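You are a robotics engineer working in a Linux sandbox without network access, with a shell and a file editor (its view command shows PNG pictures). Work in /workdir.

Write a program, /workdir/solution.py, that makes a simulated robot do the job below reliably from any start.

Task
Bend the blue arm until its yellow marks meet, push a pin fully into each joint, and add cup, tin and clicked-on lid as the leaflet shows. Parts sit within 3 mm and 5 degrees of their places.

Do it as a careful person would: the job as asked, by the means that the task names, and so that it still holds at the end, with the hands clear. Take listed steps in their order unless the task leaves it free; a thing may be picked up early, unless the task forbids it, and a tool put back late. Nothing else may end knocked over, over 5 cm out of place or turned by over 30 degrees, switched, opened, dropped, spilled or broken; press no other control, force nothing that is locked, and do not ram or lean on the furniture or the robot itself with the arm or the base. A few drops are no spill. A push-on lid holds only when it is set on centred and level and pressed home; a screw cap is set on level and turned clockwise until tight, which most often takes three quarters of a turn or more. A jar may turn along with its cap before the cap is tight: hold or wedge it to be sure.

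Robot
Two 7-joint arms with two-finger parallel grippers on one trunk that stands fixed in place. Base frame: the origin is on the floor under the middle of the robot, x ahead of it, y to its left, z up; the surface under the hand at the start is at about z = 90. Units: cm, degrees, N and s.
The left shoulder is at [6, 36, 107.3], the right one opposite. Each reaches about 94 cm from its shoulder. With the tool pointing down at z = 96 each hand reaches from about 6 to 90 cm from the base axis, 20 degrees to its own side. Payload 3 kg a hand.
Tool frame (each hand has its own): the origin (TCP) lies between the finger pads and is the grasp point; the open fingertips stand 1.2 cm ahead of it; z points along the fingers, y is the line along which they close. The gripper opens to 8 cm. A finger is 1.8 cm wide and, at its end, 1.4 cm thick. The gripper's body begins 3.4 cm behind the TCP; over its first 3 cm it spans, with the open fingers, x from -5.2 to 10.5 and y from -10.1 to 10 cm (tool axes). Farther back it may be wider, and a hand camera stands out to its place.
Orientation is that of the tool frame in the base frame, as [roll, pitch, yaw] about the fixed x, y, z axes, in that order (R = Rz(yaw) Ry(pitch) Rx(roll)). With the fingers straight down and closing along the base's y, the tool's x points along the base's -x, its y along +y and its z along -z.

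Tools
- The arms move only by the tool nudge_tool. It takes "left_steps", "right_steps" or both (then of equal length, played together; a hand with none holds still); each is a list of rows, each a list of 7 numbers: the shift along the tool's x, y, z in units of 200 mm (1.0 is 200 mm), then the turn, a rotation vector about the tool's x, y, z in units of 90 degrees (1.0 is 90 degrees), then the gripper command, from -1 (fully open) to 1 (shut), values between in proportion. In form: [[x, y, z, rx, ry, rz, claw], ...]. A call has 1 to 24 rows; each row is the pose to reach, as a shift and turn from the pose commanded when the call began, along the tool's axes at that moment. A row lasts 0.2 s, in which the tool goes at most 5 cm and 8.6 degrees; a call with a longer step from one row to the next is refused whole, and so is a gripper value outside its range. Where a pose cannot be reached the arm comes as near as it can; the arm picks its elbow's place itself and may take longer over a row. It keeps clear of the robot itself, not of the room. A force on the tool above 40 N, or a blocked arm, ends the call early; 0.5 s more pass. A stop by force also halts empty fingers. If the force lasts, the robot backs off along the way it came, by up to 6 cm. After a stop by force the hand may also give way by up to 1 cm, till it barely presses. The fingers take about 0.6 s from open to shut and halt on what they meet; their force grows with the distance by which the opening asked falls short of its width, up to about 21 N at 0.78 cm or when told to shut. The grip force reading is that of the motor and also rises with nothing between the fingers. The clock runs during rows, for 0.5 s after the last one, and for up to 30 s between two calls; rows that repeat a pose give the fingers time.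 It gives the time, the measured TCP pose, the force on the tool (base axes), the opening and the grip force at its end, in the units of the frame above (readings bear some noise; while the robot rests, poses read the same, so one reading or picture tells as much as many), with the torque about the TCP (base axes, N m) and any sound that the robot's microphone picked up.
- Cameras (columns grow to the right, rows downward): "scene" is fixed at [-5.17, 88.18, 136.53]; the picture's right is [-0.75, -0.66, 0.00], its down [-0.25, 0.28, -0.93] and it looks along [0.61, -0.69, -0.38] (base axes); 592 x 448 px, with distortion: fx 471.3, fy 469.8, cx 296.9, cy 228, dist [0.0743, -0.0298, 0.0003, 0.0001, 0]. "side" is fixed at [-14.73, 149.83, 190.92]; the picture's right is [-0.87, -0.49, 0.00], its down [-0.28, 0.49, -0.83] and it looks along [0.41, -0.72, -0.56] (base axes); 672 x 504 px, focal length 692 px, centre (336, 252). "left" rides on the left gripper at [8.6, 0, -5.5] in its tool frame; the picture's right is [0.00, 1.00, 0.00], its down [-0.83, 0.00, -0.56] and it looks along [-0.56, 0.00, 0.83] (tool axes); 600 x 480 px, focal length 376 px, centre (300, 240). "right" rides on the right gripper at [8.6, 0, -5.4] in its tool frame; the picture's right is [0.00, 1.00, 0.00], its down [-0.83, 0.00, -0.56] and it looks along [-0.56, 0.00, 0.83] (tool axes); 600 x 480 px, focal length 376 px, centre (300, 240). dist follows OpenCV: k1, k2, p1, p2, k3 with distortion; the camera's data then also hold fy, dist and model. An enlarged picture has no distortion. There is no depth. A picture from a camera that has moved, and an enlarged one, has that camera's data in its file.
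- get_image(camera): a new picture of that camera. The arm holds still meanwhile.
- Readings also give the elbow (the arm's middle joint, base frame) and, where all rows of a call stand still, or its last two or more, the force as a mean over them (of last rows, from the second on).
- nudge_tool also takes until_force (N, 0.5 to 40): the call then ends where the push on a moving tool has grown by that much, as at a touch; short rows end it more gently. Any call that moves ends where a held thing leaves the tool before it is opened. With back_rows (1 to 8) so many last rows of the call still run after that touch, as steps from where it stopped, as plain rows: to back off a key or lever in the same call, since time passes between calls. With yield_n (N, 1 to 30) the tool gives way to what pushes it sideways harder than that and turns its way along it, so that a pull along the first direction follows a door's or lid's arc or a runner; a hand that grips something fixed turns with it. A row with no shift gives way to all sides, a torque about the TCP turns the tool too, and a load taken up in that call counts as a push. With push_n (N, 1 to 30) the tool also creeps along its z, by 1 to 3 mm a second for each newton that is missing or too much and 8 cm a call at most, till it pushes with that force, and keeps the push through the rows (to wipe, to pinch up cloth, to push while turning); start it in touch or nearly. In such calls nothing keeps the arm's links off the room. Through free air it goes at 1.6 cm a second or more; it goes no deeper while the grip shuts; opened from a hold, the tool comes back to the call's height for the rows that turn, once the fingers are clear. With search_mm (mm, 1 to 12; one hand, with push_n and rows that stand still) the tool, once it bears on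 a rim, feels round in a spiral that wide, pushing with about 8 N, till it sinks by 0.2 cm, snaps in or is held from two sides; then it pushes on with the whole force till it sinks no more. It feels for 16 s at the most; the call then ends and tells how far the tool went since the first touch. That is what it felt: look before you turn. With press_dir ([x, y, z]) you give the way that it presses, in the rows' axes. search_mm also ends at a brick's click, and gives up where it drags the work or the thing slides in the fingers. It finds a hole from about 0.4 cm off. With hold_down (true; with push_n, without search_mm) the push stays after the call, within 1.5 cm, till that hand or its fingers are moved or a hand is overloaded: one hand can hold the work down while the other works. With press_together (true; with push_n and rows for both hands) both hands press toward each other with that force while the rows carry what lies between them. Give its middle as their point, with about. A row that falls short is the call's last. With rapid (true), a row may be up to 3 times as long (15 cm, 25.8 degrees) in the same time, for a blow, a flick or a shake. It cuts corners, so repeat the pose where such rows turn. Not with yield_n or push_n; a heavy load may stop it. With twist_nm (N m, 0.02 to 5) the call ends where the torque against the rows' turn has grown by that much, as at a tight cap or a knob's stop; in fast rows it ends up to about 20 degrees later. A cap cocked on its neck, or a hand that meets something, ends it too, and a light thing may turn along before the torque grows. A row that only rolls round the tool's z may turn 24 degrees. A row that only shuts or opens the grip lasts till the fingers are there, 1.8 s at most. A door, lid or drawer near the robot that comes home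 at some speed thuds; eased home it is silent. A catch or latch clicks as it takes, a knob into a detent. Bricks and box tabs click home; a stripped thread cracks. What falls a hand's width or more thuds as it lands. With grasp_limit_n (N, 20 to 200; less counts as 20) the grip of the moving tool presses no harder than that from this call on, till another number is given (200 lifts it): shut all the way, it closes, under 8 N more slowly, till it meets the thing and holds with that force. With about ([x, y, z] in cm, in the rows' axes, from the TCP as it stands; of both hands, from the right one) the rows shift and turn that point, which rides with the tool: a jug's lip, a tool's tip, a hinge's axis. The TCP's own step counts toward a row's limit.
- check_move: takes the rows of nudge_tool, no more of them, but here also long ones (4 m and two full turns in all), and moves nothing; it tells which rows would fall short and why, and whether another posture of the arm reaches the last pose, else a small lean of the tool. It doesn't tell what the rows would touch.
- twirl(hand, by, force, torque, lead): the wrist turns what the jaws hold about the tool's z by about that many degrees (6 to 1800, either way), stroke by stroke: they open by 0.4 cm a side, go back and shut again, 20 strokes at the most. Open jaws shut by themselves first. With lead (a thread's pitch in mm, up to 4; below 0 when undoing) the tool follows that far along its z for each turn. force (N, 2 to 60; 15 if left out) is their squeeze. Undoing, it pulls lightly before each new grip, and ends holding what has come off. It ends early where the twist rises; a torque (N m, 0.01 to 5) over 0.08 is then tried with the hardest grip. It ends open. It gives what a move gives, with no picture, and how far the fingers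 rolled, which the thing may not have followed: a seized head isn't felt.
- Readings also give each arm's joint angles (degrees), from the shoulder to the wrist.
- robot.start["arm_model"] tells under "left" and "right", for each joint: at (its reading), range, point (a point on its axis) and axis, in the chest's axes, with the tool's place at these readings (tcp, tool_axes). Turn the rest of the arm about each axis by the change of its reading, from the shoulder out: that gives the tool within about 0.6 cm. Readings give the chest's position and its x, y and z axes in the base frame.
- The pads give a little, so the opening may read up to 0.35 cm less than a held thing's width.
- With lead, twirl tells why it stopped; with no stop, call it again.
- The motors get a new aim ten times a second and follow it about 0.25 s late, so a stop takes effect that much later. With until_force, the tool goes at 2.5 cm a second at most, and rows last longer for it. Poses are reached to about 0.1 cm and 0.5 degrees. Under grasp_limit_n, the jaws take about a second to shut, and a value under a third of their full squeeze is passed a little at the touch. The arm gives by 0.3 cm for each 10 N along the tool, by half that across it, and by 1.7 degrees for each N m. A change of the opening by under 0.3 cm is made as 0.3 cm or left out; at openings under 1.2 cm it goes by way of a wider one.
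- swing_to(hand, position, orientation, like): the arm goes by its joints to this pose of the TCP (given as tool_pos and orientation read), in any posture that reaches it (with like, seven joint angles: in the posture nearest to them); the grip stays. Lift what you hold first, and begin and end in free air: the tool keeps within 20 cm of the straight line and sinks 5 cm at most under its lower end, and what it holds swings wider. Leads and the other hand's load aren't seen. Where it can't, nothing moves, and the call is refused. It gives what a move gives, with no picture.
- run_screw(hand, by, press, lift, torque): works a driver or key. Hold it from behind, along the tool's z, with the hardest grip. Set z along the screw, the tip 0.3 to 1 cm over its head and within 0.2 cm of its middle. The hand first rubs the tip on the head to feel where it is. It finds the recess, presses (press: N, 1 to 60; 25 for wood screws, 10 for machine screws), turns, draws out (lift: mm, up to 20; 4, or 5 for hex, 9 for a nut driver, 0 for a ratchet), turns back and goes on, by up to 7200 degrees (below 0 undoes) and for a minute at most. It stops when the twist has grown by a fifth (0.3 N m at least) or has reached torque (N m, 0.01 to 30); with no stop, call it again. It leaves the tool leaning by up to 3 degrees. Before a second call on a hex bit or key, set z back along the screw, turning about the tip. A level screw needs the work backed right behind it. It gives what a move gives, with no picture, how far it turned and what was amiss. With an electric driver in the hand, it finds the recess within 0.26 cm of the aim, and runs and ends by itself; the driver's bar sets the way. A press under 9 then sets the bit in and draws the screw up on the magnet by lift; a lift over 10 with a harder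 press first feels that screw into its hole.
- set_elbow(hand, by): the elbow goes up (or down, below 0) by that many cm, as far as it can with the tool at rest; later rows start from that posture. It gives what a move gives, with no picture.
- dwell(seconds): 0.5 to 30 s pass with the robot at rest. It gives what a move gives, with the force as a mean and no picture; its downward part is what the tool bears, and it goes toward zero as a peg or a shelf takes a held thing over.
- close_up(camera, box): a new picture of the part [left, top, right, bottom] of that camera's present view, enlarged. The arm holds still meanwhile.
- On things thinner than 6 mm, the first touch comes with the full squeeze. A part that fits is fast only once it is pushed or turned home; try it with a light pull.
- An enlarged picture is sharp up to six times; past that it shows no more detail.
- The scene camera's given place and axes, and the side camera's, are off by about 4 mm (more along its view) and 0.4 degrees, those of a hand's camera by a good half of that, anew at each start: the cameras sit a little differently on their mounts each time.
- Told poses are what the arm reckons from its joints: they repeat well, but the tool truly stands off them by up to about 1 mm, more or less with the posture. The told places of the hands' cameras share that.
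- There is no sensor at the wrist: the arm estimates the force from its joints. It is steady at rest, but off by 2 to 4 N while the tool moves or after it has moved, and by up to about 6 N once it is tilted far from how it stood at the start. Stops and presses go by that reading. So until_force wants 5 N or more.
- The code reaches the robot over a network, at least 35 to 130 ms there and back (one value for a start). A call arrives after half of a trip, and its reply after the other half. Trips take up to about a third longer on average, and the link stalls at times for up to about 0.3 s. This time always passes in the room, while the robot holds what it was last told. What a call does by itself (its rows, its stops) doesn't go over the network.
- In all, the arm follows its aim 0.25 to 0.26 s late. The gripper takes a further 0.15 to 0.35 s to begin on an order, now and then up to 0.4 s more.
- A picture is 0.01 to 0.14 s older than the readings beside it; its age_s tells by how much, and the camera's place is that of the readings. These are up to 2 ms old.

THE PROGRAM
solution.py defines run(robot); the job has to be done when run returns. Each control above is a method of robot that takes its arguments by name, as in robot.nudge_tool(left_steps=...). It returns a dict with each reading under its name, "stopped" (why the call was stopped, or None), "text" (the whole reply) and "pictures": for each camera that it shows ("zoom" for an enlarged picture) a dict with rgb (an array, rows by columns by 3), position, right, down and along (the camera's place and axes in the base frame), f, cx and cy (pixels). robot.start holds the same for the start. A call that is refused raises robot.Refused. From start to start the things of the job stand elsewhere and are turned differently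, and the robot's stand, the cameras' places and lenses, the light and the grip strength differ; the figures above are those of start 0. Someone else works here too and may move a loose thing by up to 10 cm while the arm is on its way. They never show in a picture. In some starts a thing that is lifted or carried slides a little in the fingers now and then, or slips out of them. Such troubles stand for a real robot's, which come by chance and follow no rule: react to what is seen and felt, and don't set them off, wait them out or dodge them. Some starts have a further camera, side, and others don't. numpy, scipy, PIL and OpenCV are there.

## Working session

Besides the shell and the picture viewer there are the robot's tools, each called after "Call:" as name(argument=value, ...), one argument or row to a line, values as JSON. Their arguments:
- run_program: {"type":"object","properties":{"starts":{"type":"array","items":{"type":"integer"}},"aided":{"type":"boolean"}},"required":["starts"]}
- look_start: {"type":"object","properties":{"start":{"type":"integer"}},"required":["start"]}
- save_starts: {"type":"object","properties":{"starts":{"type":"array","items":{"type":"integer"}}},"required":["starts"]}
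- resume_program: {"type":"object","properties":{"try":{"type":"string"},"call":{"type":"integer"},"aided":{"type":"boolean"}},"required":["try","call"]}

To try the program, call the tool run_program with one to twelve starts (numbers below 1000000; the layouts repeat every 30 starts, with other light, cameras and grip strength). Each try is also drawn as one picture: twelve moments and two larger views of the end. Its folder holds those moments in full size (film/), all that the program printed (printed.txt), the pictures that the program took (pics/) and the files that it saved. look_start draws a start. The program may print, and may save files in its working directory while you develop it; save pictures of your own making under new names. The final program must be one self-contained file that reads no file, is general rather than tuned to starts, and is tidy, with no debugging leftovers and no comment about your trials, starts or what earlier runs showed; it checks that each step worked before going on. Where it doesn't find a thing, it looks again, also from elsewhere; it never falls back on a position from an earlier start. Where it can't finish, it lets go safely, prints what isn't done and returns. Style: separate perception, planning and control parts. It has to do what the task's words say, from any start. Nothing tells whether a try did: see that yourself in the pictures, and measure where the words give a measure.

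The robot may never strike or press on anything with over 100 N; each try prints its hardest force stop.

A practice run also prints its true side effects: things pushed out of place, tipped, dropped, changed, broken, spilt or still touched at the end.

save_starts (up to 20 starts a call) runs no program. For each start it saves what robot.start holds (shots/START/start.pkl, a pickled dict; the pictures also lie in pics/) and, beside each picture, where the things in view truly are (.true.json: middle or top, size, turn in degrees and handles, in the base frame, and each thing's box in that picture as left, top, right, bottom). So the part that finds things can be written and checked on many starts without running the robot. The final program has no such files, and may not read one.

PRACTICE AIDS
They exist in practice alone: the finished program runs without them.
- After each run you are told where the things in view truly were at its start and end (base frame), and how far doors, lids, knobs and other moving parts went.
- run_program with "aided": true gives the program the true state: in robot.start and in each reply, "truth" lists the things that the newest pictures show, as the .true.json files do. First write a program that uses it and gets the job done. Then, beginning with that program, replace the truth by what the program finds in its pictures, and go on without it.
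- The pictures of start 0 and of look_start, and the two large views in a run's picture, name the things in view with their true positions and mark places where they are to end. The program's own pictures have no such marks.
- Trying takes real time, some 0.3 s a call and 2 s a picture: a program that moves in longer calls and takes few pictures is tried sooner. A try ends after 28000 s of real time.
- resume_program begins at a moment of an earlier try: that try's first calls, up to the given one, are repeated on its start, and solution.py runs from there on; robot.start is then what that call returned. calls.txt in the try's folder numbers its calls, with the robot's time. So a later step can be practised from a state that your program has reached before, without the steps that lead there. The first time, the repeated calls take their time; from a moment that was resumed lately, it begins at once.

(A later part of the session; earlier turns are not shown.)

```bash
cd /workdir; cat src/h_ways.py; cat dev/x9_0.txt dev/x9_1.txt | tail -60
```

```text
# --------------------------------------------------------------------------
# Planning: ways to bend the joints
# --------------------------------------------------------------------------


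class Grip:
    """Where the tool takes hold of a link: its pose in the link's frame, the width there and the solids touched."""

    def __init__(self, link, pose, width, touched, cost):
        self.link, self.pose, self.width, self.touched, self.cost = link, pose, width, touched, cost


def grip_poses(x, spot, side):
    """The two poses that come from one side onto a spot in a link's plane and close across that plane."""
    return [Pose(np.append(x, spot), axes(np.append(0, -polar(side)), np.append(0, polar(side + flip))))
            for flip in (90, -90)]


def arm_grips(link, touched, faces, along, places, edges):
    return [Grip(link, pose, faces[1] - faces[0] + 0.2, touched,
                 abs(lean) / 60 + abs(place - places[1]) / 8 + (edge - edges[0]) / 3)
            for place in places for edge in edges for lean in (-40, -20, 0, 20, 40)
            for pose in grip_poses(np.mean(faces), place * polar(along) + edge * polar(along - 90), along - 90 + lean)]


def ring_grips():
    """Grips across the wrist's ring. Those with the fingertips alone leave room for the tin."""
    centre = Pose((*WRIST_RING[:2], 0))
    sides = [(side, 0.0) for side in (90, 98, 106, 113, 120, 130, 140)]
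    sides += [(side, 0.7) for side in (150, 156, 162, 170, 180)]
    return [Grip(4, centre @ Pose(R=spin(Z * turn)) @ pose.backed(back), 5.1, LINKS[4][-1:],
                 abs(side - 120) / 60 + abs(turn) / 40)
            for side, back in sides for turn in (0, -12, 12, -25, 25, -40, 40) for pose in grip_poses(0, (0, 0), side)]


UPPER_GRIPS = arm_grips(2, LINKS[2][:1], FRONT, 110, (9, 11, 12.5), (1.0, 1.8))
FOREARM_GRIPS = arm_grips(3, LINKS[3][:2], BACK, 235, (6.5, 8, 9.5), (2.2, 2.9))
# For each joint, the sets of grips by which it can be bent.
GRIPS = ((FOREARM_GRIPS, UPPER_GRIPS), (UPPER_GRIPS,), (FOREARM_GRIPS,), (ring_grips(),))


def bend_ways(scene, joint, grips):
    """Ways that take hold of one link, turn a joint until its marks meet, and let go."""
    link, opening = grips[0].link, min(8.0, grips[0].width + 2.6)
    stages = []
    for angle in np.linspace(scene.arm[4 + joint], 0, 5):
        arm = with_angle(scene.arm, joint, angle)
        solids = scene.solids(arm=arm)
        stages.append((link_poses(arm)[link], [part for part in solids if part[0] not in grips[0].touched],
                       [part for part in solids if part[0] in grips[0].touched]))

    def near(grip, stage, back=0.0):
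        frame, others, touched = stages[stage]
        return Step((frame @ grip.pose).backed(back), opening, others, touched)

    def far(grip, stage):
        frame, others, touched = stages[stage]
        return Step((frame @ grip.pose).backed(9.0), opening, others + touched, room=SWING_ROOM)

    short_lever = joint == 0 and link == 2
    return [Way([far(grip, 0), near(grip, 0, 4.0)] + [near(grip, stage) for stage in range(5)]
                + [near(grip, 4, 4.0), far(grip, 4)], grip.cost + 1.5 * short_lever, grip, link) for grip in grips]


# --------------------------------------------------------------------------
# Planning: ways to pick parts up and to put them in
# --------------------------------------------------------------------------

ROLLS = range(0, 360, 15)
RISE, AWAY = 2.5, 7.5
# How far above its seat the lid comes to rest before it is pressed.
LID_PROUD = 0.3


class Hold:
    """A part's frame in the tool's, its width between the fingers, and whether it can be put in so."""

    def __init__(self, kind, seat, width, cost, fitting=True):
        self.kind, self.seat, self.width, self.cost, self.fitting = kind, seat, width, cost, fitting
        self.opening = min(8.0, width + (1.8 if kind == "pin" else 2.4))
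        self.load = np.array([(*seat(Z * z), radius) for z, radius in BULK[kind]])

    def seated(self, seat):
        """The hold as it is seen to be. A part that seems to have turned far is to be taken afresh."""
        return Hold(self.kind, seat, self.width, self.cost, self.fitting and angle_between(seat.z, self.seat.z) < 15)

    def fits(self, gap):
        return self.width - 0.45 < gap < self.width + 0.4

    def tool_for(self, pose, roll):
        return pose @ Pose(R=spin(Z * roll)) @ self.seat.inverse()


def leaning(lean):
    """The directions down and level, in the frame of a tool that leans with its camera low."""
    turn = spin(Y * lean)
    return turn @ Z, turn @ X


def pin_holds():
    """Holds across the head, across the shaft and from end to end, just clear of the table."""
    holds = []
    for lean in (-45, -30, -15, 0, 15, 30):
        down, level = leaning(lean)
        line = fingertip(down) - 0.57 * down + level * np.linspace(-2, 2, 161)[:, None]
        spot = line[finger_solids(0)[0].clearance(line + 0.5 * Y) < 0].mean(0)
        for sign in (1, -1):
            for axis, place, width, cost in ((sign * level, 0.0, 1.6, 0.0), (sign * level, 2.9, 0.6, 0.6),
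                                             (sign * Y, 1.8, 5.4, 0.8)):
                fitting = place == 0 and axis[2] > -0.01
                holds.append(Hold("pin", Pose(spot - place * axis, axes(axis, -down)), width,
                                  cost + abs(lean) / 90 + 0.5 * (axis[0] > 0 and fitting), fitting))
    return holds


def vessel_holds(kind, height, width, up=1, leans=(0, 20, 41, 46, -20, -45, -65, -90)):
    """Holds from above and from the side, with the fingertips at a height from the foot.

    With up = -1 they are for a vessel that stands on its head.
    """
    holds = []
    for lean in leans:
        down, level = leaning(lean)
        seat = Pose(down * (up * height + fingertip(down) @ down), axes(-up * down, level))
        holds.append(Hold(kind, seat, width, abs(lean) / 60, up > 0))
    return holds


def lid_holds():
    """Holds on the knob. The one with the fingertips alone is for a lid that lies on its side."""
    across, = vessel_holds("lid", 2.1, 1.76, leans=(85,))
    return vessel_holds("lid", 2.15, 1.76) + [Hold("lid", Pose(0.8 * Z) @ across.seat, across.width, 0.5, False)]


HOLDS = {"pin": pin_holds(), "lid": lid_holds(),
         "tin": vessel_holds("tin", 4.75, 4.0) + vessel_holds("tin", 2.4, 3.7, -1),
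         "cup": vessel_holds("cup", 3.2, 5.0) + vessel_holds("cup", 2.2, 4.15, -1)}


class Goal:
    """Where a part is to go, the direction and length of its last run, and the slot and link that take it."""

    def __init__(self, pose, way, run, slot=None, link=None, cost=0.0):
        self.pose, self.way, self.run, self.slot, self.link, self.cost = pose, way, run, slot, link, cost


# The places for the parts, in the leaflet's order.
SLOTS = tuple(f"{joint} pin" for joint in JOINTS) + ("tin", "lid", "cup")


def slot_goal(scene, slot):
    frames = link_poses(scene.arm)
    if slot == "cup":
        return Goal(frame_on(frames[0](np.append(CUP_RING[:2], PLATE_TOP)), Z), -Z, 2.0, slot, 0)
    if slot in ("tin", "lid"):
        foot, run = (0.0, TIN_FLANGE + 1.2) if slot == "tin" else (LID_FOOT, 2.6)
        up = frames[4].z
        return Goal(frame_on(frames[4](WRIST_RING) + (foot - TIN_FLANGE) * up, up), -up, run, slot, 4)
    link, mouth, way = HOLES[SLOTS.index(slot)]
    way = frames[link].R @ way
    return Goal(frame_on(frames[link](mouth) - HEAD_HALF * way, way), way, SHAFT + 1.0, slot, link)


def standing_proud(scene, slot):
    """How far the part in a slot stands out of its seat; inf where there is none."""
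    thing, goal = scene.filler(slot), slot_goal(scene, slot)
    return (goal.pose.p - thing.pose.p) @ goal.way if thing else np.inf


def sinking(arm, tool):
    """The blue arm's values once a load on its ring has used up the play, and the poses that follow the ring there."""
    sunk = np.concatenate([arm[:5], np.full(3, PLAY)])
    seat = link_poses(arm)[4].inverse() @ tool
    return sunk, [link_poses(values)[4] @ seat for values in np.linspace(arm, sunk, 5)[1:]]


# How each part may be put down on the table. A lid that is left leaning on its rim falls upright.
LAYS = {"pin": RESTS["pin"][:1], "cup": RESTS["cup"][:2], "tin": RESTS["tin"][:2], "lid": ((90, 0), (48, 1.57))}


def table_goals(scene, thing, count):
    """Free places on the table, near the thing and far from all else, to lay or stand it on."""
    across = np.arange(max(-45, scene.arm[1] - 55), min(45, scene.arm[1] + 33), 3)
    spots = balls(np.arange(36, 56, 3), across, (TABLE + 2,), 0)
    room = clearance(spots[:, None], scene.solids([thing]), 11.0)
    costs = 0.5 * (11 - room) + 0.02 * np.linalg.norm(spots[:, :3] - thing.pose.p, axis=1)
    costs += 0.02 * np.abs(spots[:, 0] - 45)
    goals = []
    for _ in range(count):
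        spot, cost = spots[costs.argmin(), :3], costs.min()
        costs = np.where(np.linalg.norm(spots[:, :3] - spot, axis=1) < 13, np.inf, costs)
        for rank, (rise, height) in enumerate(LAYS[thing.kind]):
            for axis in resting_axes(rise, 45):
                place = spot + Z * (height - 2) - 1.8 * axis * (1, 1, 0)
                goals.append(Goal(frame_on(place, axis), -Z, RISE, cost=cost + 3 * rank))
    return goals


def ways_out(way, tool):
    """Directions in which a hand may leave after backing out against the given way, with their cost."""
    return [(-way, 0.0), (unit(-way - 1.2 * tool.z), 0.15), (unit(-way - X + 0.3 * Z), 0.4)]


def in_sight(tool, point):
    """Whether a hand's camera has a point well within its picture."""
    across, down, along = (tool @ CAMERA).inverse()(point)
    return abs(across) < 0.6 * along and -0.45 * along < down < 0.3 * along


def pick_ways(scene, thing, holds, only=None):
    """Ways that come down on a thing, take it and lift it."""
    others, own = scene.solids([thing]), thing.solids(thing.pose)
    everything, middle = others + own, thing.middle
    ways = []
    for hold, roll in itertools.product(holds, [only[0]] if only else ROLLS):
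        grip = hold.tool_for(thing.pose, roll)
        if grip.z[2] < 0.1 and abs(grip.R[2, 1]) < 0.4:
            raised = grip.shifted(RISE * Z)
            for exit_, (out, cost) in enumerate(ways_out(-Z, grip)):
                if not only or exit_ == only[1]:
                    clear = raised.shifted(AWAY * out)
                    steps = [Step(clear, hold.opening, everything, room=SWING_ROOM),
                             Step(raised, hold.opening, others, own), Step(grip, hold.opening, others, own),
                             Step(raised, hold.width, others, load=hold.load),
                             Step(clear, hold.width, others, load=hold.load, room=SWING_ROOM)]
                    cost += hold.cost + 2 * abs(grip.R[2, 1]) + (not in_sight(clear, middle))
                    ways.append(Way(steps, cost, (roll, exit_), hold, thing, hold))
    return ways


def pressing_pose(tool, goal):
    """The pose in which the leading edge of the shut fingers lies on the head of a seated pin."""
    return Pose(goal.pose(-HEAD_HALF * Z) - tool.R @ fingertip(goal.way @ tool.R), tool.R)


def place_ways(scene, thing, holds, goal, only=None):
    """Ways that bring a held thing to a goal and leave it there.

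    A pin is left standing proud in its hole and is then pressed home with the fingertips.
    """
    others, own = scene.solids([thing]), thing.solids(goal.pose)
    pressed = thing.kind == "pin" and goal.slot is not None
    prouds = (1.0, 1.5, 2.0) if pressed else {"lid": (LID_PROUD,), None: (0.0, 0.25, 0.6, 1.5)}.get(goal.slot, (0.0,))
    ways = []
    for hold, roll in itertools.product(holds, [only[0]] if only else ROLLS):
        home = hold.tool_for(goal.pose, roll)
        if home.z[2] > 0.1 or (goal.slot is None and abs(home.R[2, 1]) > 0.4):
            continue
        before = home.shifted(-goal.run * goal.way)
        for (exit_, (out, cost)), proud in itertools.product(enumerate(ways_out(goal.way, home)), prouds):
            if only and exit_ != only[1]:
                continue
            clear = before.shifted((AWAY - 2.0) * out)
            steps = [Step(clear, hold.width, others, load=hold.load, room=SWING_ROOM),
                     Step(before, hold.width, others, load=hold.load),
                     Step(home.shifted(-proud * goal.way), hold.opening, others)]
            if pressed:
                press = pressing_pose(home, goal)
                steps += [Step(press.shifted(-(proud + 1.0) * goal.way), hold.opening, others),
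                          Step(press, 0.0, others)]
            gap = 0.0 if pressed else hold.opening
            steps += [Step(before, gap, others, own), Step(clear, gap, others + own, room=SWING_ROOM)]
            cost += goal.cost + (0.5 if pressed else 2.0) * proud
            ways.append(Way(steps, cost, (roll, exit_, proud), hold, thing, hold, goal))
    return ways


def press_ways(scene, goal, only=None):
    """Ways for the shut fingers to a pin that stands proud in its hole, and on until it is home."""
    pin = scene.filler(goal.slot)
    others, own = scene.solids([pin]), pin.solids(pin.pose)
    ways = []
    for lean, roll in [only] if only else itertools.product((-90, -60, -30, 0, 30, 45), ROLLS):
        press = pressing_pose(goal.pose @ Pose(R=spin(Z * roll) @ spin(Y * lean)), goal)
        behind = press.shifted(-(standing_proud(scene, goal.slot) + 1.0) * goal.way)
        for out, cost in ways_out(goal.way, press):
            steps = [Step(behind.shifted((AWAY - 2.0) * out), 0.0, others + own, room=SWING_ROOM),
                     Step(behind, 0.0, others + own), Step(press, 0.0, others)]
            ways.append(Way(steps, cost + abs(lean) / 120, (lean, roll)))
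    return ways


class Pusher:
    """A tool that pushes things along the table with its lower fingertip, or with both shut."""

    def __init__(self, gap, tilt, lean, yaw):
        self.gap, self.cost = gap, abs(tilt) / 40 + abs(lean) / 60
        self.turn = spin(Z * yaw) @ spin(X * (180 + tilt)) @ spin(Y * lean)
        points = finger_balls(gap)[:, :3] @ self.turn.T
        self.tip = points[points[:, 2] < points[:, 2].min() + 1.0]

    def behind(self, spot):
        """The tool's pose in which the tip, on its way along the x of a frame, has just come to its origin."""
        ahead, across, up = (self.tip @ spot.R).T
        return Pose(spot(-vec(ahead.max(), across.mean(), up.min())), self.turn)


PUSHERS = [Pusher(gap, tilt, lean, yaw) for gap, tilts in ((0.0, (0, 20)), (8.0, (12, 25, 40)))
           for tilt in {*tilts, *np.negative(tilts)} for lean in range(-45, 46, 15) for yaw in range(0, 360, 15)]
# A pushing fingertip passes just over the table, or just over the blue arm's plate.
PUSH_HEIGHTS = (0.3, PLATE_TOP + 0.2)
PUSH_TRIALS = 120


def free_shifts(scene, thing):
    """Shifts along the table that a thing has room for, each with its cost and with how open its end is.

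    A lying thing that is pushed aslant rolls off to the side.
    """
    others, bulk = scene.solids([thing]), thing.bulk()
    turns, lengths = np.array(list(itertools.product(range(0, 360, 18), (4, 7, 11)))).T
    shifts = lengths[:, None] * [heading(azimuth(thing.pose.z) + turn) for turn in turns]
    passed = np.vstack([bulk + share * np.append(shift, 0) for shift in shifts for share in np.linspace(0.1, 1, 10)])
    free = clearance(passed.reshape(len(shifts), -1, 4), others) > min(0.3, clearance(bulk, others) - 0.1)
    columns = np.array([balls([x], [y], TABLE + vec(1, 7, 14, 21), 0) for x, y, _ in thing.middle + shifts])
    room = clearance(columns[:, :, None], others, 12.0).clip(0, (4, 12, 12, 12)).sum(1) - 0.4 * columns[:, 0, 0]
    costs = 1 + 0.1 * lengths + 1.5 * np.abs(np.sin(np.radians(2 * turns))) * (1 - thing.pose.z[2] ** 2)
    return itertools.compress(zip(shifts, costs, room), free & (columns[:, 0, 0] > AREA_X[0] + 5))


def push_start(scene, thing, shift, height):
    """The spot behind a thing where a fingertip begins to push, as a frame with x along the shift."""
    path, radii = axes(Z, shift), thing.bulk()[:, 3]
    ahead, across, _ = ((thing.bulk()[:, :3] - thing.pose.p) @ path).T
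    spot = thing.pose.p - unit(shift) * ((radii - ahead)[np.abs(across) < radii + 1.2].max() + 0.6)
    return Pose(np.append(spot[:2], scene.floor_at(thing.pose.p) + height), path)


def pusher_probes(scene, thing, shift):
    """Ways through both ends of a push, to tell which pushers have room for it."""
    others, spot = scene.solids([thing]), push_start(scene, thing, shift, PUSH_HEIGHTS[1])
    starts = [pusher.behind(spot) for pusher in PUSHERS]
    return [Way([Step(pose, pusher.gap, others) for pose in (start, start.shifted(shift))], pusher.cost, pusher)
            for pusher, start in zip(PUSHERS, starts)]


def shove_ways(scene, thing, pushers, shift):
    """Ways that come down behind a thing and push it along the table. They are left as they were entered."""
    others, own, moved = scene.solids([thing]), thing.solids(thing.pose), thing.solids(thing.pose.shifted(shift))
    ways = []
    for pusher, height in itertools.product(pushers, PUSH_HEIGHTS):
        start = pusher.behind(push_start(scene, thing, shift, height))
        raised, stroke = start.shifted(RISE * Z), shift + 0.6 * unit(shift)
        for out, cost in ways_out(-Z, start):
            steps = [Step(raised.shifted(AWAY * out), pusher.gap, others + own, room=SWING_ROOM)]
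            steps += [Step(pose, pusher.gap, others + own) for pose in (raised, start)]
            steps += [Step(start.shifted(share * stroke), pusher.gap, others) for share in (0.25, 0.5, 0.75)]
            steps += [Step(start.shifted(stroke), pusher.gap, others, moved)]
            ways.append(Way(steps, pusher.cost + cost + height, shift, thing=thing))
    return ways


@contextlib.contextmanager
def supposed(thing, pose):
    """Plan for a while as if a thing were in another pose."""
    lies, thing.pose = thing.pose, pose
    try:
        yield
    finally:
        thing.pose = lies


class Transfers:
    """Finds a pick and a place that go together, if need be by way of a free spot on the table."""

    def __init__(self, planner, scene, postures):
        self.planner, self.scene, self.postures = planner, scene, postures
        self.failures = collections.Counter()

    def best(self, hand, ways, keep, seeds=6):
        """The cheapest reachable way for each hold."""
        distinct = {}
        for way in sorted(ways, key=lambda way: way.cost):
            distinct.setdefault((way.hold, way.goal, way.choice[0]), way)
        found = self.planner.reachable(hand, list(distinct.values()), self.postures(hand), keep, seeds)
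        return {way.hold: way for way in reversed(found)}

    def picks(self, things, holds):
        """For each hand and hold, the cheapest way to pick up one of the things."""
        found = {}
        for thing in things:
            ways = self.planner.clear_ways(pick_ways(self.scene, thing, holds))
            for hand in HANDS:
                for hold, way in self.best(hand, ways, 24).items():
                    way.cost += 0.7 * self.failures[hold]
                    if (hand, hold) not in found or way.cost < found[hand, hold].cost:
                        found[hand, hold] = way
        return found

    def places(self, thing, holds, goals, hands=HANDS, room=1.0):
        """For each hand and hold, the cheapest way to bring the thing to one of the goals."""
        ways = [way for goal in goals for way in self.planner.clear_ways(
            [way.with_room(room) for way in place_ways(self.scene, thing, holds, goal)])]
        return {(hand, hold): way for hand in hands for hold, way in self.best(hand, ways, 24).items()}

    @staticmethod
    def cheapest(picks, places):
        pairs = [(picks[key], places[key]) for key in picks if key in places]
        return min(pairs, key=lambda pair: pair[0].cost + pair[1].cost, default=None)

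    def finals(self, thing, goal):
        """The ways in which a thing can be put in at its goal, and the holds that they use."""
        finals = self.places(thing, [hold for hold in HOLDS[thing.kind] if hold.fitting], [goal])
        return finals, list(dict.fromkeys(hold for _, hold in finals))

    def stops(self, thing, finals, useful):
        """Places on the table from which the thing can be taken to its goal, the cheapest first."""
        stops = []
        for stop in table_goals(self.scene, thing, 3):
            with supposed(thing, settled(thing.kind, stop.pose, self.scene)):
                onward = self.cheapest(self.picks([thing], useful), finals)
            if onward:
                stop.cost += onward[0].cost + onward[1].cost
                stops.append(stop)
        return sorted(stops, key=lambda stop: stop.cost)[:8]

    def plan(self, things, goal):
        """A pick and a place that bring one of the things to the goal, or at least nearer to it."""
        finals, useful = self.finals(things[0], goal)
        direct = self.cheapest(self.picks(things, useful), finals)
        cost = direct[0].cost + direct[1].cost if direct else np.inf
        if not finals or cost < 9:
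            return direct
        firsts = sorted(self.picks(things, HOLDS[things[0].kind]).items(), key=lambda item: item[1].cost)
        for thing in dict.fromkeys(way.thing for _, way in firsts):
            mine = dict([(key, way) for key, way in firsts if way.thing is thing][:8])
            holds = list(dict.fromkeys(hold for _, hold in mine))
            pair = self.cheapest(mine, self.places(thing, holds, self.stops(thing, finals, useful)))
            if pair and pair[0].cost + pair[1].cost < cost + 1:
                return pair
        return direct

    def onward(self, hand, thing, hold, goals):
        """The cheapest way for a hand to bring what it holds to one of the goals, or None."""
        for room in (1.0, 0.4):
            for way in self.places(thing, [hold], goals, [hand], room).values():
                return way
        return None

    def handy(self, thing):
        """Whether a thing is easily picked up, even if it lies somewhat turned."""
        for turn in (0, -25, 25) if abs(thing.pose.z[2]) < 0.95 else (0,):
            pivot = Pose(thing.middle)
            with supposed(thing, pivot @ Pose(R=spin(Z * turn)) @ pivot.inverse() @ thing.pose):
                if not any(pick.cost < 5 for pick in self.picks([thing], HOLDS[thing.kind]).values()):
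                    return False
        return True

    def push(self, thing, shift):
        """The cheapest way for a hand to give a thing a shift, or None."""
        def reachable(ways, keep, seeds):
            return sorted((way for hand in HANDS
                           for way in self.planner.reachable(hand, ways, self.postures(hand), keep, seeds)),
                          key=lambda way: way.cost)

        probes = self.planner.clear_ways(pusher_probes(self.scene, thing, shift))
        for keep in (60, len(probes)):
            pushers = list(dict.fromkeys(way.choice for way in reachable(probes, keep, 3)))[:40]
            for way in reachable(self.planner.clear_ways(shove_ways(self.scene, thing, pushers, shift)), 40, 6):
                return way
        return None

    def shove(self, thing):
        """The first of the pushes that take a thing to where it is handy, or else farthest into the open; or None."""
        queue, reached, tried, ends = [], [thing.pose.p], set(), []

        def branch(pose, spent, first):
            with supposed(thing, pose):
                for shift, cost, room in free_shifts(self.scene, thing):
                    queue.append((spent + cost - 0.3 * room, spent + cost, room, pose, shift, first))
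            queue.sort(key=lambda entry: -entry[0])

        branch(thing.pose, 0.0, None)
        spared = self.failures[thing]
        while queue and len(tried) < PUSH_TRIALS:
            _, spent, room, pose, shift, first = queue.pop()
            end = pose.shifted(shift)
            trial = (*(end.p // 4), round(azimuth(shift) / (60 if first else 1)))
            if trial in tried or np.linalg.norm(end.p - reached, axis=1).min() < 3:
                continue
            tried.add(trial)
            with supposed(thing, pose):
                way = self.push(thing, shift)
            if way and not first and spared:
                spared -= 1
            elif way:
                with supposed(thing, end):
                    if self.handy(thing):
                        self.stats = len(tried), len(reached)  # dev
                        return first or way
                reached.append(end.p)
                ends.append((room, first or way))
                branch(end, spent + 0.2 * way.cost, first or way)
        self.stats = -len(tried), len(reached)  # dev
        return max(ends, key=lambda end: end[0])[1] if ends else None
86
4 [63.5 23.5] [17.  0.] -76 none(-32, 1) FAIL 6s
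41 [63.5 23.5] [13. -2.] -96 l[-2.  3.](31, 7) l[ 4. -0.](39, 13) l[-1.  4.](13, 7) l[-1. 11.](2, 2) OK 51s
66 [63.5 23.5] [ 13. -17.] 170 r[ -2. -11.](1, 1) OK 1s
82 [63.5 23.5] [15. -9.] 147 none(-41, 1) FAIL 28s
87 [63.5  8.5] [-7. 12.] 154 r[-10.   5.](1, 1) OK 3s
91 [63.5 -1.5] [14. -5.] -59 none(-35, 1) FAIL 17s
99 [63.5  8.5] [14.  5.] 163 l[-0.  7.](3, 3) OK 3s
106 [63.5 23.5] [ -3. -20.] 69 l[ -1. -11.](5, 1) OK 5s
124 [63.5 13.5] [ 15. -12.] -124 r[2. 3.](108, 9) l[ 1. -4.](79, 8) r[ -4. -10.](33, 8) OK 188s
129 [63.5  3.5] [15. -5.] 129 none(-41, 1) FAIL 30s
132 [ 63.5 -16.5] [ 6. 12.] -59 l[6. 4.](1, 1) OK 3s
144 [58.5 13.5] [ 11. -12.] 24 r[  4. -10.](1, 1) OK 2s
151 [63.5  3.5] [  2. -24.] 170 r[ -2. -11.](1, 1) OK 2s
158 [58.5 23.5] [17. -1.] -92 l[0. 4.](51, 6) l[-0. -4.](-44, 2) FAIL 43s
180 [58.5  8.5] [ 13. -11.] -14 r[ 7. -8.](5, 3) OK 4s
192 [63.5  8.5] [ -2. -20.] 35 r[ 6. -9.](6, 1) OK 5s
200 [58.5  8.5] [ 4. 11.] -154 l[4. 2.](1, 1) OK 3s
86
23 [58.5 13.5] [ -2. -20.] 149 l[ 9. -6.](7, 1) OK 5s
44 [ 63.5 -16.5] [ 13. -13.] 58 r[  4. -10.](7, 6) OK 7s
76 [63.5 13.5] [-10.  -3.] 68 l[-10.   4.](1, 1) OK 4s
85 [ 63.5 -26.5] [11. -9.] -43 none(-25, 1) FAIL 11s
90 [63.5  3.5] [-8. 22.] -109 l[-0. -4.](24, 1) l[0. 4.](80, 4) OK 18s
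96 [63.5 13.5] [  8. -18.] -169 r[  2. -11.](1, 1) OK 2s
101 [58.5 23.5] [16. -9.] 131 r[-2.  4.](-68, 2) FAIL 57s
107 [58.5  8.5] [ -6. -21.] 83 r[-11.   1.](1, 1) OK 4s
127 [ 63.5 -26.5] [ -4. -21.] -67 r[-8. -7.](2, 1) OK 3s
130 [63.5  3.5] [  1. -23.] -89 r[ -3. -11.](3, 1) OK 3s
143 [63.5  3.5] [14.  2.] -105 l[-1. 11.](8, 5) OK 8s
146 [63.5 13.5] [ -0. -21.] -4 r[-11.   1.](3, 1) OK 4s
155 [58.5 -1.5] [ 14. -15.] -11 r[  1. -11.](2, 2) OK 3s
169 [63.5  3.5] [ 16. -18.] -36 r[ -3. -10.](4, 4) OK 5s
186 [58.5  8.5] [16. -7.] -140 r[  4. -10.](5, 4) OK 7s
199 [58.5 13.5] [ 15. -13.] -14 r[  1. -11.](1, 1) OK 2s
204 [63.5  8.5] [ -6. -20.] 4 l[-8. -7.](3, 1) OK 5s
218 [63.5 23.5] [ 16. -12.] 63 none(-46, 1) FAIL 34s
225 [63.5  8.5] [14.  2.] -124 none(-25, 1) FAIL 5s
231 [58.5  8.5] [ 15. -12.] 49 r[ 6. -9.](1, 1) r[-3. -3.](1, 1) OK 5s
248 [63.5  8.5] [14. -3.] 8 l[-2. -4.](-35, 2) FAIL 20s
250 [58.5 -1.5] [ 12. -14.] 8 r[  2. -11.](2, 1) OK 3s
261 [58.5  3.5] [10. -2.] -88 none(-22, 1) FAIL 10s
265 [63.5 -1.5] [ -7. -21.] -69 l[-10.  -4.](1, 1) OK 5s
275 [58.5 23.5] [11.  5.] -41 l[ 1. 11.](2, 2) OK 3s
282 [63.5  8.5] [ 10. -12.] -66 r[3. 3.](-63, 4) FAIL 32s
295 [ 58.5 -16.5] [13.  5.] 2 r[-0.  4.](10, 10) OK 11s
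304 [63.5  8.5] [ 11. -14.] 76 r[ 7. -8.](4, 2) OK 4s
311 [ 58.5 -16.5] [16. -4.] -135 r[  5. -10.](2, 1) r[-3. -3.](1, 1) OK 6s
319 [63.5 -1.5] [11. -3.] -113 l[-0. -4.](-34, 2) FAIL 16s
342 [63.5  8.5] [ 9. 14.] -108 l[1. 4.](1, 1) OK 3s
359 [58.5  3.5] [12. -6.] -66 l[ 3. -6.](14, 3) OK 14s
394 [58.5 13.5] [ 1. 25.] 63 l[ 1. -7.](14, 4) l[ 2. 11.](18, 6) l[-5. 10.](1, 1) OK 16s
404 [63.5 -1.5] [ -1. -22.] 147 r[-6. -9.](1, 1) OK 2s
409 [58.5 -1.5] [-10.  -2.] 69 l[-10.   4.](1, 1) OK 4s
419 [63.5 23.5] [  2. -21.] 125 r[-9. -6.](4, 1) OK 4s
434 [63.5 -1.5] [12.  4.] 23 l[1. 4.](5, 4) OK 4s
448 [ 63.5 -26.5] [ 11. -13.] 71 r[ 7. -2.](15, 7) r[ -3. -11.](4, 3) OK 16s
463 [63.5 18.5] [13. -6.] -148 none(-20, 1) FAIL 9s
```

```bash
cd /workdir; cat src/k_job.py
```

```text
# --------------------------------------------------------------------------
# Control: looking, bending and carrying
# --------------------------------------------------------------------------

TOUCH = {"until_force": 12.0}
# Places from which the camera sees the marks, in the turret's frame.
ARM_EYES = (vec(-25, -19, 31), vec(-25, 9, 32), vec(-24, -6, 42), vec(-29, -6, 26))
# Places from which it looks at a spot on the table, relative to the spot; each look takes the next one.
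SPOT_EYES = (vec(-12, 0, 34), vec(-15, 9, 31), vec(-6, -3, 35), vec(-15, -9, 31), vec(-8, 5, 35))
# How far a part may be seen to stand out of its seat.
SEATED = 0.33
# How much of a small turn of the turret goes into the give of the links and pads.
SPRING_BACK = 0.25


class Worker:
    """Carries out single steps, each checked by sight or touch. One that fails ends in free air."""

    def __init__(self, robot):
        self.mover, self.tracker = Mover(robot), Tracker()
        self.scene, self.planner = self.tracker.scene, self.mover.planner
        self.held = self.hold = self.carrier = None
        self.spot_eyes = itertools.cycle(SPOT_EYES)

    def look_from(self, eye, target, names=HANDS):
        scene = self.scene
        surroundings = (UNKNOWN, ()) if scene.arm is None else (scene.solids(), scene.solids(scene.things))
        way = self.mover.cheapest([look_ways(eye, target, *surroundings)], names, 60, 4)
        if way is None:
            raise Setback("there is no place to look from")
        hand = self.mover.begin(way)
        log("  from", hand.name, (hand.aim @ CAMERA).p, hand.joints, way.cost)
        hand.set_gap(8.0)
        return hand

    def observe(self, hand):
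        """Take a picture and bring the scene up to date."""
        view = hand.picture()
        view.shows_arm = self.tracker.follow_arm(view)
        self.tracker.follow_parts(view, self.held)
        log("  look", view.shows_arm, self.scene.arm, " ".join("%d" % min(9, 10 * q) if n > 12 else "-" for n, q in zip(*self.tracker.last.parts)), self.tracker.last.count, [(t.kind, t.pose.p) for t in self.scene.things if not t.sure], truth_arm(self.mover.readings))
        return view

    def close_look(self, hand, view, thing):
        """An enlarged picture of the part of a view in which a thing is expected."""
        pixels = view.project(thing.skin())
        low, high = pixels.min(0) - 35, pixels.max(0) + 35
        half = view.size * min(1.0, ((high - low) / view.size).max()) / 2
        middle = np.clip((low + high) / 2, half, view.size - half)
        close = hand.picture(np.concatenate([middle - half, middle + half]).round())
        close.camera = self.tracker.camera(close, self.tracker.mounts)
        return close

    def survey(self, shift):
        for hand in self.mover.hands.values():
            hand.go(hand.pose.shifted(Z * max(0, 130 - hand.pose.p[2])), pace=4)
        views = [self.look_from(eye + shift, target, [name]).picture() for name, eye, target in SURVEY]
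        if not self.tracker.survey(views):
            raise Setback("the blue arm was not found")
        log("survey", self.scene.arm, self.tracker.mounts, [(t.kind, t.pose.p) for t in self.scene.things], [(k, p.p, azimuth(p.R[:, 0])) for k, (_, p) in self.scene.furniture.items()])

    def inspect_arm(self):
        """Look at the blue arm from the side that bears its marks, and measure how its parts sit.

        Tells which of them are not to be seen there.
        """
        frame, seen, unseen = link_poses(self.scene.arm)[1], False, self.scene.riders()
        for eye in ARM_EYES:
            view = self.observe(self.look_from(frame(eye), frame(vec(-4, -7, 15))))
            if view.shows_arm or self.tracker.find_joints([view]):
                seen, unseen = True, [thing for thing in unseen if not self.inspect_rider(thing, view)]
                if not unseen:
                    break
        if not seen:
            raise Setback("the blue arm cannot be made out")
        return unseen

    def inspect_rider(self, thing, view):
        """Whether a view shows a part in its slot. A pin may stand proud there."""
        goal = slot_goal(self.scene, thing.slot)
        proud = self.tracker.proud(thing, goal.pose, goal.way, view)
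        log("  rider", thing.slot, proud, self.tracker.last.quality, self.tracker.last.count)
        if proud is None or (thing.kind != "pin" and proud > 2 * SEATED):
            return False
        thing.sure = True
        if thing.kind == "pin":
            self.seat(thing, thing.slot, max(0.0, proud))
        return True

    def seat(self, thing, slot, proud=0.0):
        goal = slot_goal(self.scene, slot)
        self.scene.attach(thing, goal.pose.shifted(-proud * goal.way), slot, goal.link)

    def inspect_spot(self, spot):
        return self.observe(self.look_from(spot + next(self.spot_eyes), spot))

    def checked(self, hand, ways):
        """The cheapest of the ways that the hand can take from where it stands."""
        for way in sorted(ways, key=lambda way: way.cost):
            if self.planner.still_open(hand.name, way, self.mover.postures(hand.name)):
                return way
        raise Setback("the way is no longer free")

    def bend(self, joint, way):
        scene, grip, opening = self.scene, way.choice, way.steps[0].gap
        hand = self.mover.begin(way)
        log("bend", joint, hand.name, hand.joints, way.cost, grip.link)
        self.observe(hand)
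        way = self.checked(hand, bend_ways(scene, joint, [grip]))
        hand.set_gap(opening)
        hand.go(*way.poses[:2])
        try:
            if hand.go(way.poses[2], pace=0.5, **TOUCH):
                raise Contact("the hand met something")
            hand.set_gap(0.0)
            if abs(hand.gap - grip.width) > 0.5:
                raise Setback("the link is not between the fingers")
            frame = link_poses(scene.arm)[joint + 1]
            angle = scene.arm[4 + joint]
            spring = np.sign(angle) * SPRING_BACK * (joint == 0 and abs(angle) < 2)
            turned = hand.turn_about(frame.p, frame.R @ (X if joint else Z), -angle - spring) + spring
            log("  turned", turned, hand.force, (hand.aim.inverse() @ hand.pose).p)
            scene.set_arm(with_angle(scene.arm, joint, scene.arm[4 + joint] + turned))
        finally:
            self.tracker.loosen(np.where(np.arange(4) == joint, 2.0, 0.7))
            hand.set_gap(opening)
            hand.go(hand.aim.backed(9))

    def sighted(self, hand, way):
        """The poses of a way to pick a thing up, for the place where a new picture shows it."""
        thing, expected = way.thing, way.steps[2].pose(way.hold.seat.p)
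        self.observe(hand)
        log("  seen", thing.sure, thing.pose.p, thing.pose.z)
        if not thing.sure or np.linalg.norm(thing.pose.p - expected) > 2:
            raise Setback(f"the {thing.kind} is not where it was")
        return self.checked(hand, pick_ways(self.scene, thing, [way.hold], way.choice)).poses[:3]

    def pick(self, way):
        thing, hold = way.thing, way.hold
        hand = self.mover.begin(way)
        log("pick", thing.kind, thing.pose.p, hand.name, hand.joints, way.cost, hold.seat.z, hold.width, way.choice)
        hand.set_gap(8.0)
        clear, raised, grip = self.sighted(hand, way)
        hand.set_gap(hold.opening)
        try:
            if hand.go(clear, raised, pace=0.5, **TOUCH):
                raise Contact(f"the hand met something above the {thing.kind}")
            clear, raised, grip = self.sighted(hand, way)
            if hand.go(raised, grip, pace=0.4, **TOUCH):
                raise Contact(f"the hand met something at the {thing.kind}")
            hand.set_gap(0.0)
            log("  grip", hand.gap, hand.force)
            if not hold.fits(hand.gap):
                raise Setback(f"the {thing.kind} is not between the fingers")
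        except Setback:
            hand.set_gap(hold.opening)
            hand.go(raised, clear, pace=1.0)
            hand.set_gap(8.0)
            self.observe(hand)
            raise
        self.held, self.hold, self.carrier = thing, hold, hand
        hand.go(raised, clear, pace=1.0)
        self.inspect_load()

    def shove(self, way):
        """Push a thing along the table, to where there is room to take it."""
        thing, lay, poses = way.thing, way.thing.pose, way.poses
        hand = self.mover.begin(way)
        log("shove", thing.kind, thing.pose.p, hand.name, hand.joints, way.cost, way.choice, way.steps[0].gap, poses[2].z)
        hand.set_gap(8.0)
        self.observe(hand)
        if not thing.sure or np.linalg.norm(thing.pose.p - lay.p) > 1:
            raise Setback(f"the {thing.kind} is not where it was")
        hand.set_gap(way.steps[0].gap)
        if hand.go(*poses[:3], pace=0.4, **TOUCH):
            hand.go(*poses[1::-1], pace=1.0)
            raise Contact(f"the hand met something at the {thing.kind}")
        hand.go(poses[-1], pace=0.25, **TOUCH)
        log("  shoved", "-", hand.pose.p - poses[2].p, hand.force)
        self.scene.lose(thing, lay.shifted((hand.pose.p - poses[2].p) * (1, 1, 0)))
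        hand.go(*poses[2::-1], pace=1.0)
        self.inspect_spot(thing.middle)

    def let_go(self):
        """Lower the held part until it rests on something, and open the fingers."""
        hand, start = self.carrier, self.carrier.aim
        hand.go(start.shifted((TABLE - start.p[2]) * Z), pace=0.4, **TOUCH)
        hand.set_gap(self.hold.opening)
        self.held = None
        hand.go(start, pace=1.0)

    def feel_load(self):
        """Make sure that the part is still held."""
        thing = self.held
        thing.pose = self.carrier.pose @ self.hold.seat
        if not self.hold.fits(self.carrier.gap):
            self.held = None
            self.scene.lose(thing, settled(thing.kind, thing.pose, self.scene))
            raise Setback(f"the {thing.kind} slipped out of the fingers")

    def inspect_load(self):
        """Measure how the held part sits between the fingers."""
        hand, thing = self.carrier, self.held
        self.feel_load()
        view = self.close_look(hand, self.observe(hand), thing)
        pose = self.tracker.in_hand(thing, view)
        log("  held", self.tracker.last.quality, self.tracker.last.count, pose and ((view.tool.inverse() @ pose).p, (view.tool.inverse() @ pose).z), "true", truth(self.mover.readings, thing, view.tool))
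        if pose is not None:
            thing.pose, self.hold = pose, self.hold.seated(view.tool.inverse() @ pose)

    def lined_up(self, hand, way):
        """A way to put the held part down, for how it and its slot were last seen to stand."""
        if way.goal.slot and not self.hold.fitting:
            raise Setback(f"the {self.held.kind} has turned in the fingers")
        hold, goal = (self.hold, slot_goal(self.scene, way.goal.slot)) if way.goal.slot else (way.hold, way.goal)
        return self.checked(hand, place_ways(self.scene, self.held, [hold], goal, way.choice))

    def place(self, way):
        thing, hand = self.held, self.mover.begin(way)
        log("place", thing.kind, hand.joints, way.cost, way.choice, way.goal.pose.p)
        back = [hand.aim]
        try:
            self.inspect_load()
            way = self.lined_up(hand, way)
            back = way.poses[1::-1]
            if hand.go(*way.poses[:2], pace=0.5, **TOUCH):
                raise Contact(f"the {thing.kind} met something on its way")
            self.feel_load()
            self.observe(hand)
            way = self.lined_up(hand, way)
            goal, (_, before, inside, *pressing, after, clear) = way.goal, way.poses
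            short = self.insert(hand, goal, before, inside, bool(pressing))
            if goal.slot == "lid":
                self.press_lid(hand)
        except Setback:
            hand.go(*back, pace=0.8)
            raise
        hand.set_gap(self.hold.opening)
        self.held, thing.pose = None, settled(thing.kind, goal.pose, self.scene)
        if goal.slot:
            self.seat(thing, goal.slot)
            self.tracker.loosen((0.4, 1.0, 1.0, 1.0))
        if pressing:
            self.press_pin(hand, goal, pressing[0].shifted(-max(0.0, short) * goal.way), pressing[1])
        hand.go(after, clear, pace=1.0)

    def insert(self, hand, goal, before, inside, into_hole):
        """Move the held part in, and tell how far short it stopped. A pin or cup that lands on a rim feels round."""
        def short():
            return (inside.p - hand.pose.p) @ goal.way

        def depth():
            return (hand.pose(self.hold.seat(PIN_TIP * Z)) - goal.pose(HEAD_HALF * Z)) @ goal.way

        hand.go(before)
        hand.go(inside, pace=0.2, until_force=9.0)
        log("  in", "-", short(), hand.force, goal.pose.p)
        on_rim = abs(depth()) < 0.7 if into_hole else goal.slot == "cup" and short() < 1.0
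        if short() > 0.35 and on_rim:
            hand.feel_in(goal.way)
            log("  felt", short(), hand.pose.p - inside.p, hand.force)
            hand.go(hand.aim.shifted(min(0.0, short()) * goal.way), pace=0.3)
        arrived = depth() > 1.3 if into_hole else short() < (0.35 if goal.slot else 1.5)
        if not arrived or not self.hold.fits(hand.gap):
            self.tracker.loosen((0.4, 0.7, 0.7, 0.7))
            hand.go(hand.aim.shifted((before.p - hand.aim.p) @ goal.way * goal.way), pace=0.3)
            raise Setback(f"the {self.held.kind} did not go in")
        return short()

    def press_pin(self, hand, goal, behind, home):
        """Push a pin home with the shut fingers, and harder if it stops short of its seat."""
        hand.go(behind, pace=0.5)
        hand.set_gap(0.0)
        for force in (12.0, 25.0):
            stopped = hand.go(home.shifted((0.5 + 0.035 * force) * goal.way), pace=0.15, until_force=force)
            short = (home.p - hand.pose.p) @ goal.way
            log("  pressed", stopped, short, hand.force)
            if short < 0.4:
                break
        self.tracker.loosen((0.7, 0.3, 0.3, 0.3))
        pin = self.scene.filler(goal.slot)
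        if stopped or short > -0.6:
            self.seat(pin, goal.slot, short if short >= 0.4 else 0.0)
        else:
            self.scene.lose(pin, settled(pin.kind, pin.pose, self.scene))
        hand.go(behind, pace=1.0)

    def press_again(self, goal, way):
        hand = self.mover.begin(way)
        log("repress", goal.slot, hand.name, way.choice, standing_proud(self.scene, goal.slot))
        self.observe(hand)
        goal = slot_goal(self.scene, goal.slot)
        clear, behind, home = self.checked(hand, press_ways(self.scene, goal, way.choice)).poses
        hand.set_gap(0.0)
        try:
            if hand.go(clear, behind, pace=0.5, **TOUCH):
                raise Contact("the hand met something on its way")
            self.press_pin(hand, goal, behind, home)
        finally:
            hand.go(clear, pace=1.0)

    def press_lid(self, hand):
        """Follow the ring as it sinks by the joints' play, then press along the tin until the lid snaps."""
        sunk, poses = sinking(self.scene.arm, hand.aim)
        down, hand.heard = -link_poses(sunk)[4].z, ""
        hand.go(*poses, pace=0.2, until_force=15.0)
        self.scene.set_arm(sunk)
        self.tracker.loosen((0.4, 1.5, 1.5, 1.5))
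        for _ in range(14):
            log("  lid", hand.pose.p, hand.force, hand.heard)
            if "snap" in hand.heard or "click" in hand.heard:
                return hand.go(hand.pose.shifted(-0.1 * down), pace=0.3)
            if -hand.force @ down > 33 or hand.go(hand.aim.shifted(0.2 * down), pace=0.1):
                break
        raise Setback("the lid did not click")


# --------------------------------------------------------------------------
# The job
# --------------------------------------------------------------------------

# How far from its mark each joint may stand for its pin to go in, and how far once the lid has been pressed on.
MARK_TOLERANCE, FINAL_TOLERANCE = (0.8, 1.5, 1.5, 1.5), (0.5, 0.45, 0.6, 1.2)
# How far all joints together may then leave the ring from its place.
RING_TOLERANCE = 0.26
ATTEMPTS = 20


class Job:
    """Goes through the leaflet, always taking up the first step that is not done."""

    def __init__(self, robot):
        self.worker = Worker(robot)
        self.mover, self.tracker, self.scene = self.worker.mover, self.worker.tracker, self.worker.scene
        self.transfers = Transfers(self.mover.planner, self.scene, self.mover.postures)
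        self.attempts, self.corrections, self.unchecked = collections.Counter(), collections.Counter(), False

    def tolerance(self, joint):
        """How far a joint may stand from its mark. A pinned one that has given is set straight a few times only."""
        if standing_proud(self.scene, SLOTS[joint]) > 1.5:
            return MARK_TOLERANCE[joint]
        made = self.corrections[joint, self.lid_on()]
        if self.lid_on() and made < 3:
            return 0.0 if joint == self.straying_joint() else FINAL_TOLERANCE[joint]
        return 2.0 if made < 5 else PLAY + 1.0

    def straying_joint(self):
        """Where the ring stands too far from its place, the joint that has most to do with that."""
        arm = self.scene.arm
        if ring_offset(arm) < RING_TOLERANCE:
            return None
        return min(range(len(JOINTS)), key=lambda joint: ring_offset(with_angle(arm, joint, 0)))

    def lid_on(self):
        return self.scene.filler("lid") is not None

    def seated(self, slot):
        return standing_proud(self.scene, slot) < (SEATED if self.corrections[slot] < 3 else 1.5)

    def undone(self):
        if self.scene.arm is None:
            return ["survey", *JOINTS, *SLOTS]
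        order = (1, 2, 3, 0) if self.lid_on() else (0, 1, 2, 3)
        bent = [JOINTS[joint] for joint in order if abs(self.scene.arm[4 + joint]) > self.tolerance(joint)]
        return ["check"] * self.unchecked + bent + [slot for slot in SLOTS if not self.seated(slot)]

    def survey(self, attempt):
        self.worker.survey(3 * min(attempt, 1) * heading(140 * attempt))
        for kind in COUNTS:
            self.search(kind, 4)

    def search(self, kind, looks):
        """Look for missing parts of a kind, beginning where they were last."""
        near = next((thing.pose.p for thing in self.scene.loose(kind) if not thing.sure), self.scene.arm[:3])
        for _ in range(looks):
            spot = self.tracker.next_to_search(near) if self.tracker.missing(kind) > 0 else None
            if spot is None:
                return
            with contextlib.suppress(Setback):
                self.worker.inspect_spot(spot)

    def check_arm(self):
        """Look the blue arm over. A part that is not seen on it is searched for on the table."""
        self.unchecked = True
        for thing in self.worker.inspect_arm():
            if thing.sure:
                thing.sure = False
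                self.tracker.search_anew()
                self.search(thing.kind, 10)
        self.unchecked = False

    def bend(self, joint):
        self.corrections[joint, self.lid_on()] += bool(self.scene.filler(SLOTS[joint]))
        way = self.mover.cheapest([bend_ways(self.scene, joint, grips) for grips in GRIPS[joint]])
        if way is None:
            raise Setback("there is no way to take hold of it")
        try:
            self.worker.bend(joint, way)
        finally:
            self.check_arm()

    def candidates(self, kind):
        """The loose parts of a kind whose places are known."""
        if not any(thing.sure for thing in self.scene.loose(kind)):
            self.tracker.search_anew()
            self.search(kind, 12)
        things = [thing for thing in self.scene.loose(kind) if thing.sure]
        if not things:
            raise Setback(f"no {kind} is to be seen")
        return things

    def free(self, things):
        """Push one of the things, for none of which there is a grip, into the open."""
        for thing in things:
            self.worker.inspect_spot(thing.middle)
            way = self.transfers.shove(thing) if thing.sure else None
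            if way:
                self.transfers.failures[thing] += 1
                self.worker.shove(way)
                self.transfers.failures[thing] = 0
                return
        raise Setback(f"there is no way to bring the {things[0].kind} to its place")

    def deliver(self, goals):
        """Bring the held part to one of the goals, or else put it down on the table."""
        worker = self.worker
        worker.feel_load()
        load = (worker.carrier.name, worker.held, worker.hold)
        way = (self.transfers.onward(*load, [goal for goal in goals if worker.hold.fitting or not goal.slot])
               or self.transfers.onward(*load, table_goals(self.scene, worker.held, 4)))
        if way is None:
            raise Setback(f"there is no way to put the {worker.held.kind} down")
        worker.place(way)
        if way.goal.slot:
            self.check_arm()
        else:
            worker.carrier.set_gap(8.0)
            worker.observe(worker.carrier)

    def press(self, goal):
        self.corrections[goal.slot] += 1
        way = self.mover.cheapest([press_ways(self.scene, goal)])
        if way is None:
            raise Setback("there is no way to press it home")
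        self.worker.press_again(goal, way)
        self.check_arm()

    def install(self, slot):
        """Take a part one move nearer to a slot: into it, to a better place on the table, or into the open."""
        goal = slot_goal(self.scene, slot)
        if self.worker.held:
            return self.deliver([goal] if self.attempts[slot] % 4 else [])
        if self.scene.filler(slot):
            return self.press(goal)
        things = self.candidates(slot.split()[-1])
        pair = self.transfers.plan(things, goal)
        if pair is None:
            return self.free(things)
        pick, place = pair
        self.transfers.failures[pick.hold] += 1
        self.worker.pick(pick)
        self.deliver([place.goal])
        self.transfers.failures[pick.hold] -= bool(self.scene.filler(slot)) or not place.goal.slot

    def take_up(self, step):
        held = self.worker.held
        if held and (held.kind != step.split()[-1] or self.scene.filler(step)):
            self.deliver([])
        elif step == "check":
            self.check_arm()
        elif step in SLOTS:
            self.install(step)
        elif step in JOINTS:
            self.bend(JOINTS.index(step))
        else:
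            self.survey(self.attempts[step])

    def run(self):
        while self.undone() and self.attempts[self.undone()[0]] < ATTEMPTS:
            step = self.undone()[0]
            try:
                self.take_up(step)
            except Setback as setback:
                print(f"{step.capitalize()}: {setback}.")
                log("SETBACK", setback)
                dump(self, f"scene{sum(self.attempts.values())}.pkl")  # dev
                if isinstance(setback, Contact) and self.scene.arm is not None:
                    self.unchecked = True
                    self.tracker.loosen((0.7, 2.0, 2.0, 2.0))
            self.attempts[step] += 1
        self.finish()

    def finish(self):
        """Put down what is held, take the hands away and tell what is not done."""
        for attempt in range(4):
            with contextlib.suppress(Setback):
                if self.worker.held and attempt < 2:
                    self.deliver([])
                if self.worker.held:
                    self.worker.let_go()
                for name in HANDS:
                    self.mover.park(name, UNKNOWN if self.scene.arm is None else self.scene.solids())
                break
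        print("Not done: " + ", ".join(self.undone()) + "." if self.undone() else "Done.")


def run(robot):
    Job(robot).run()
```

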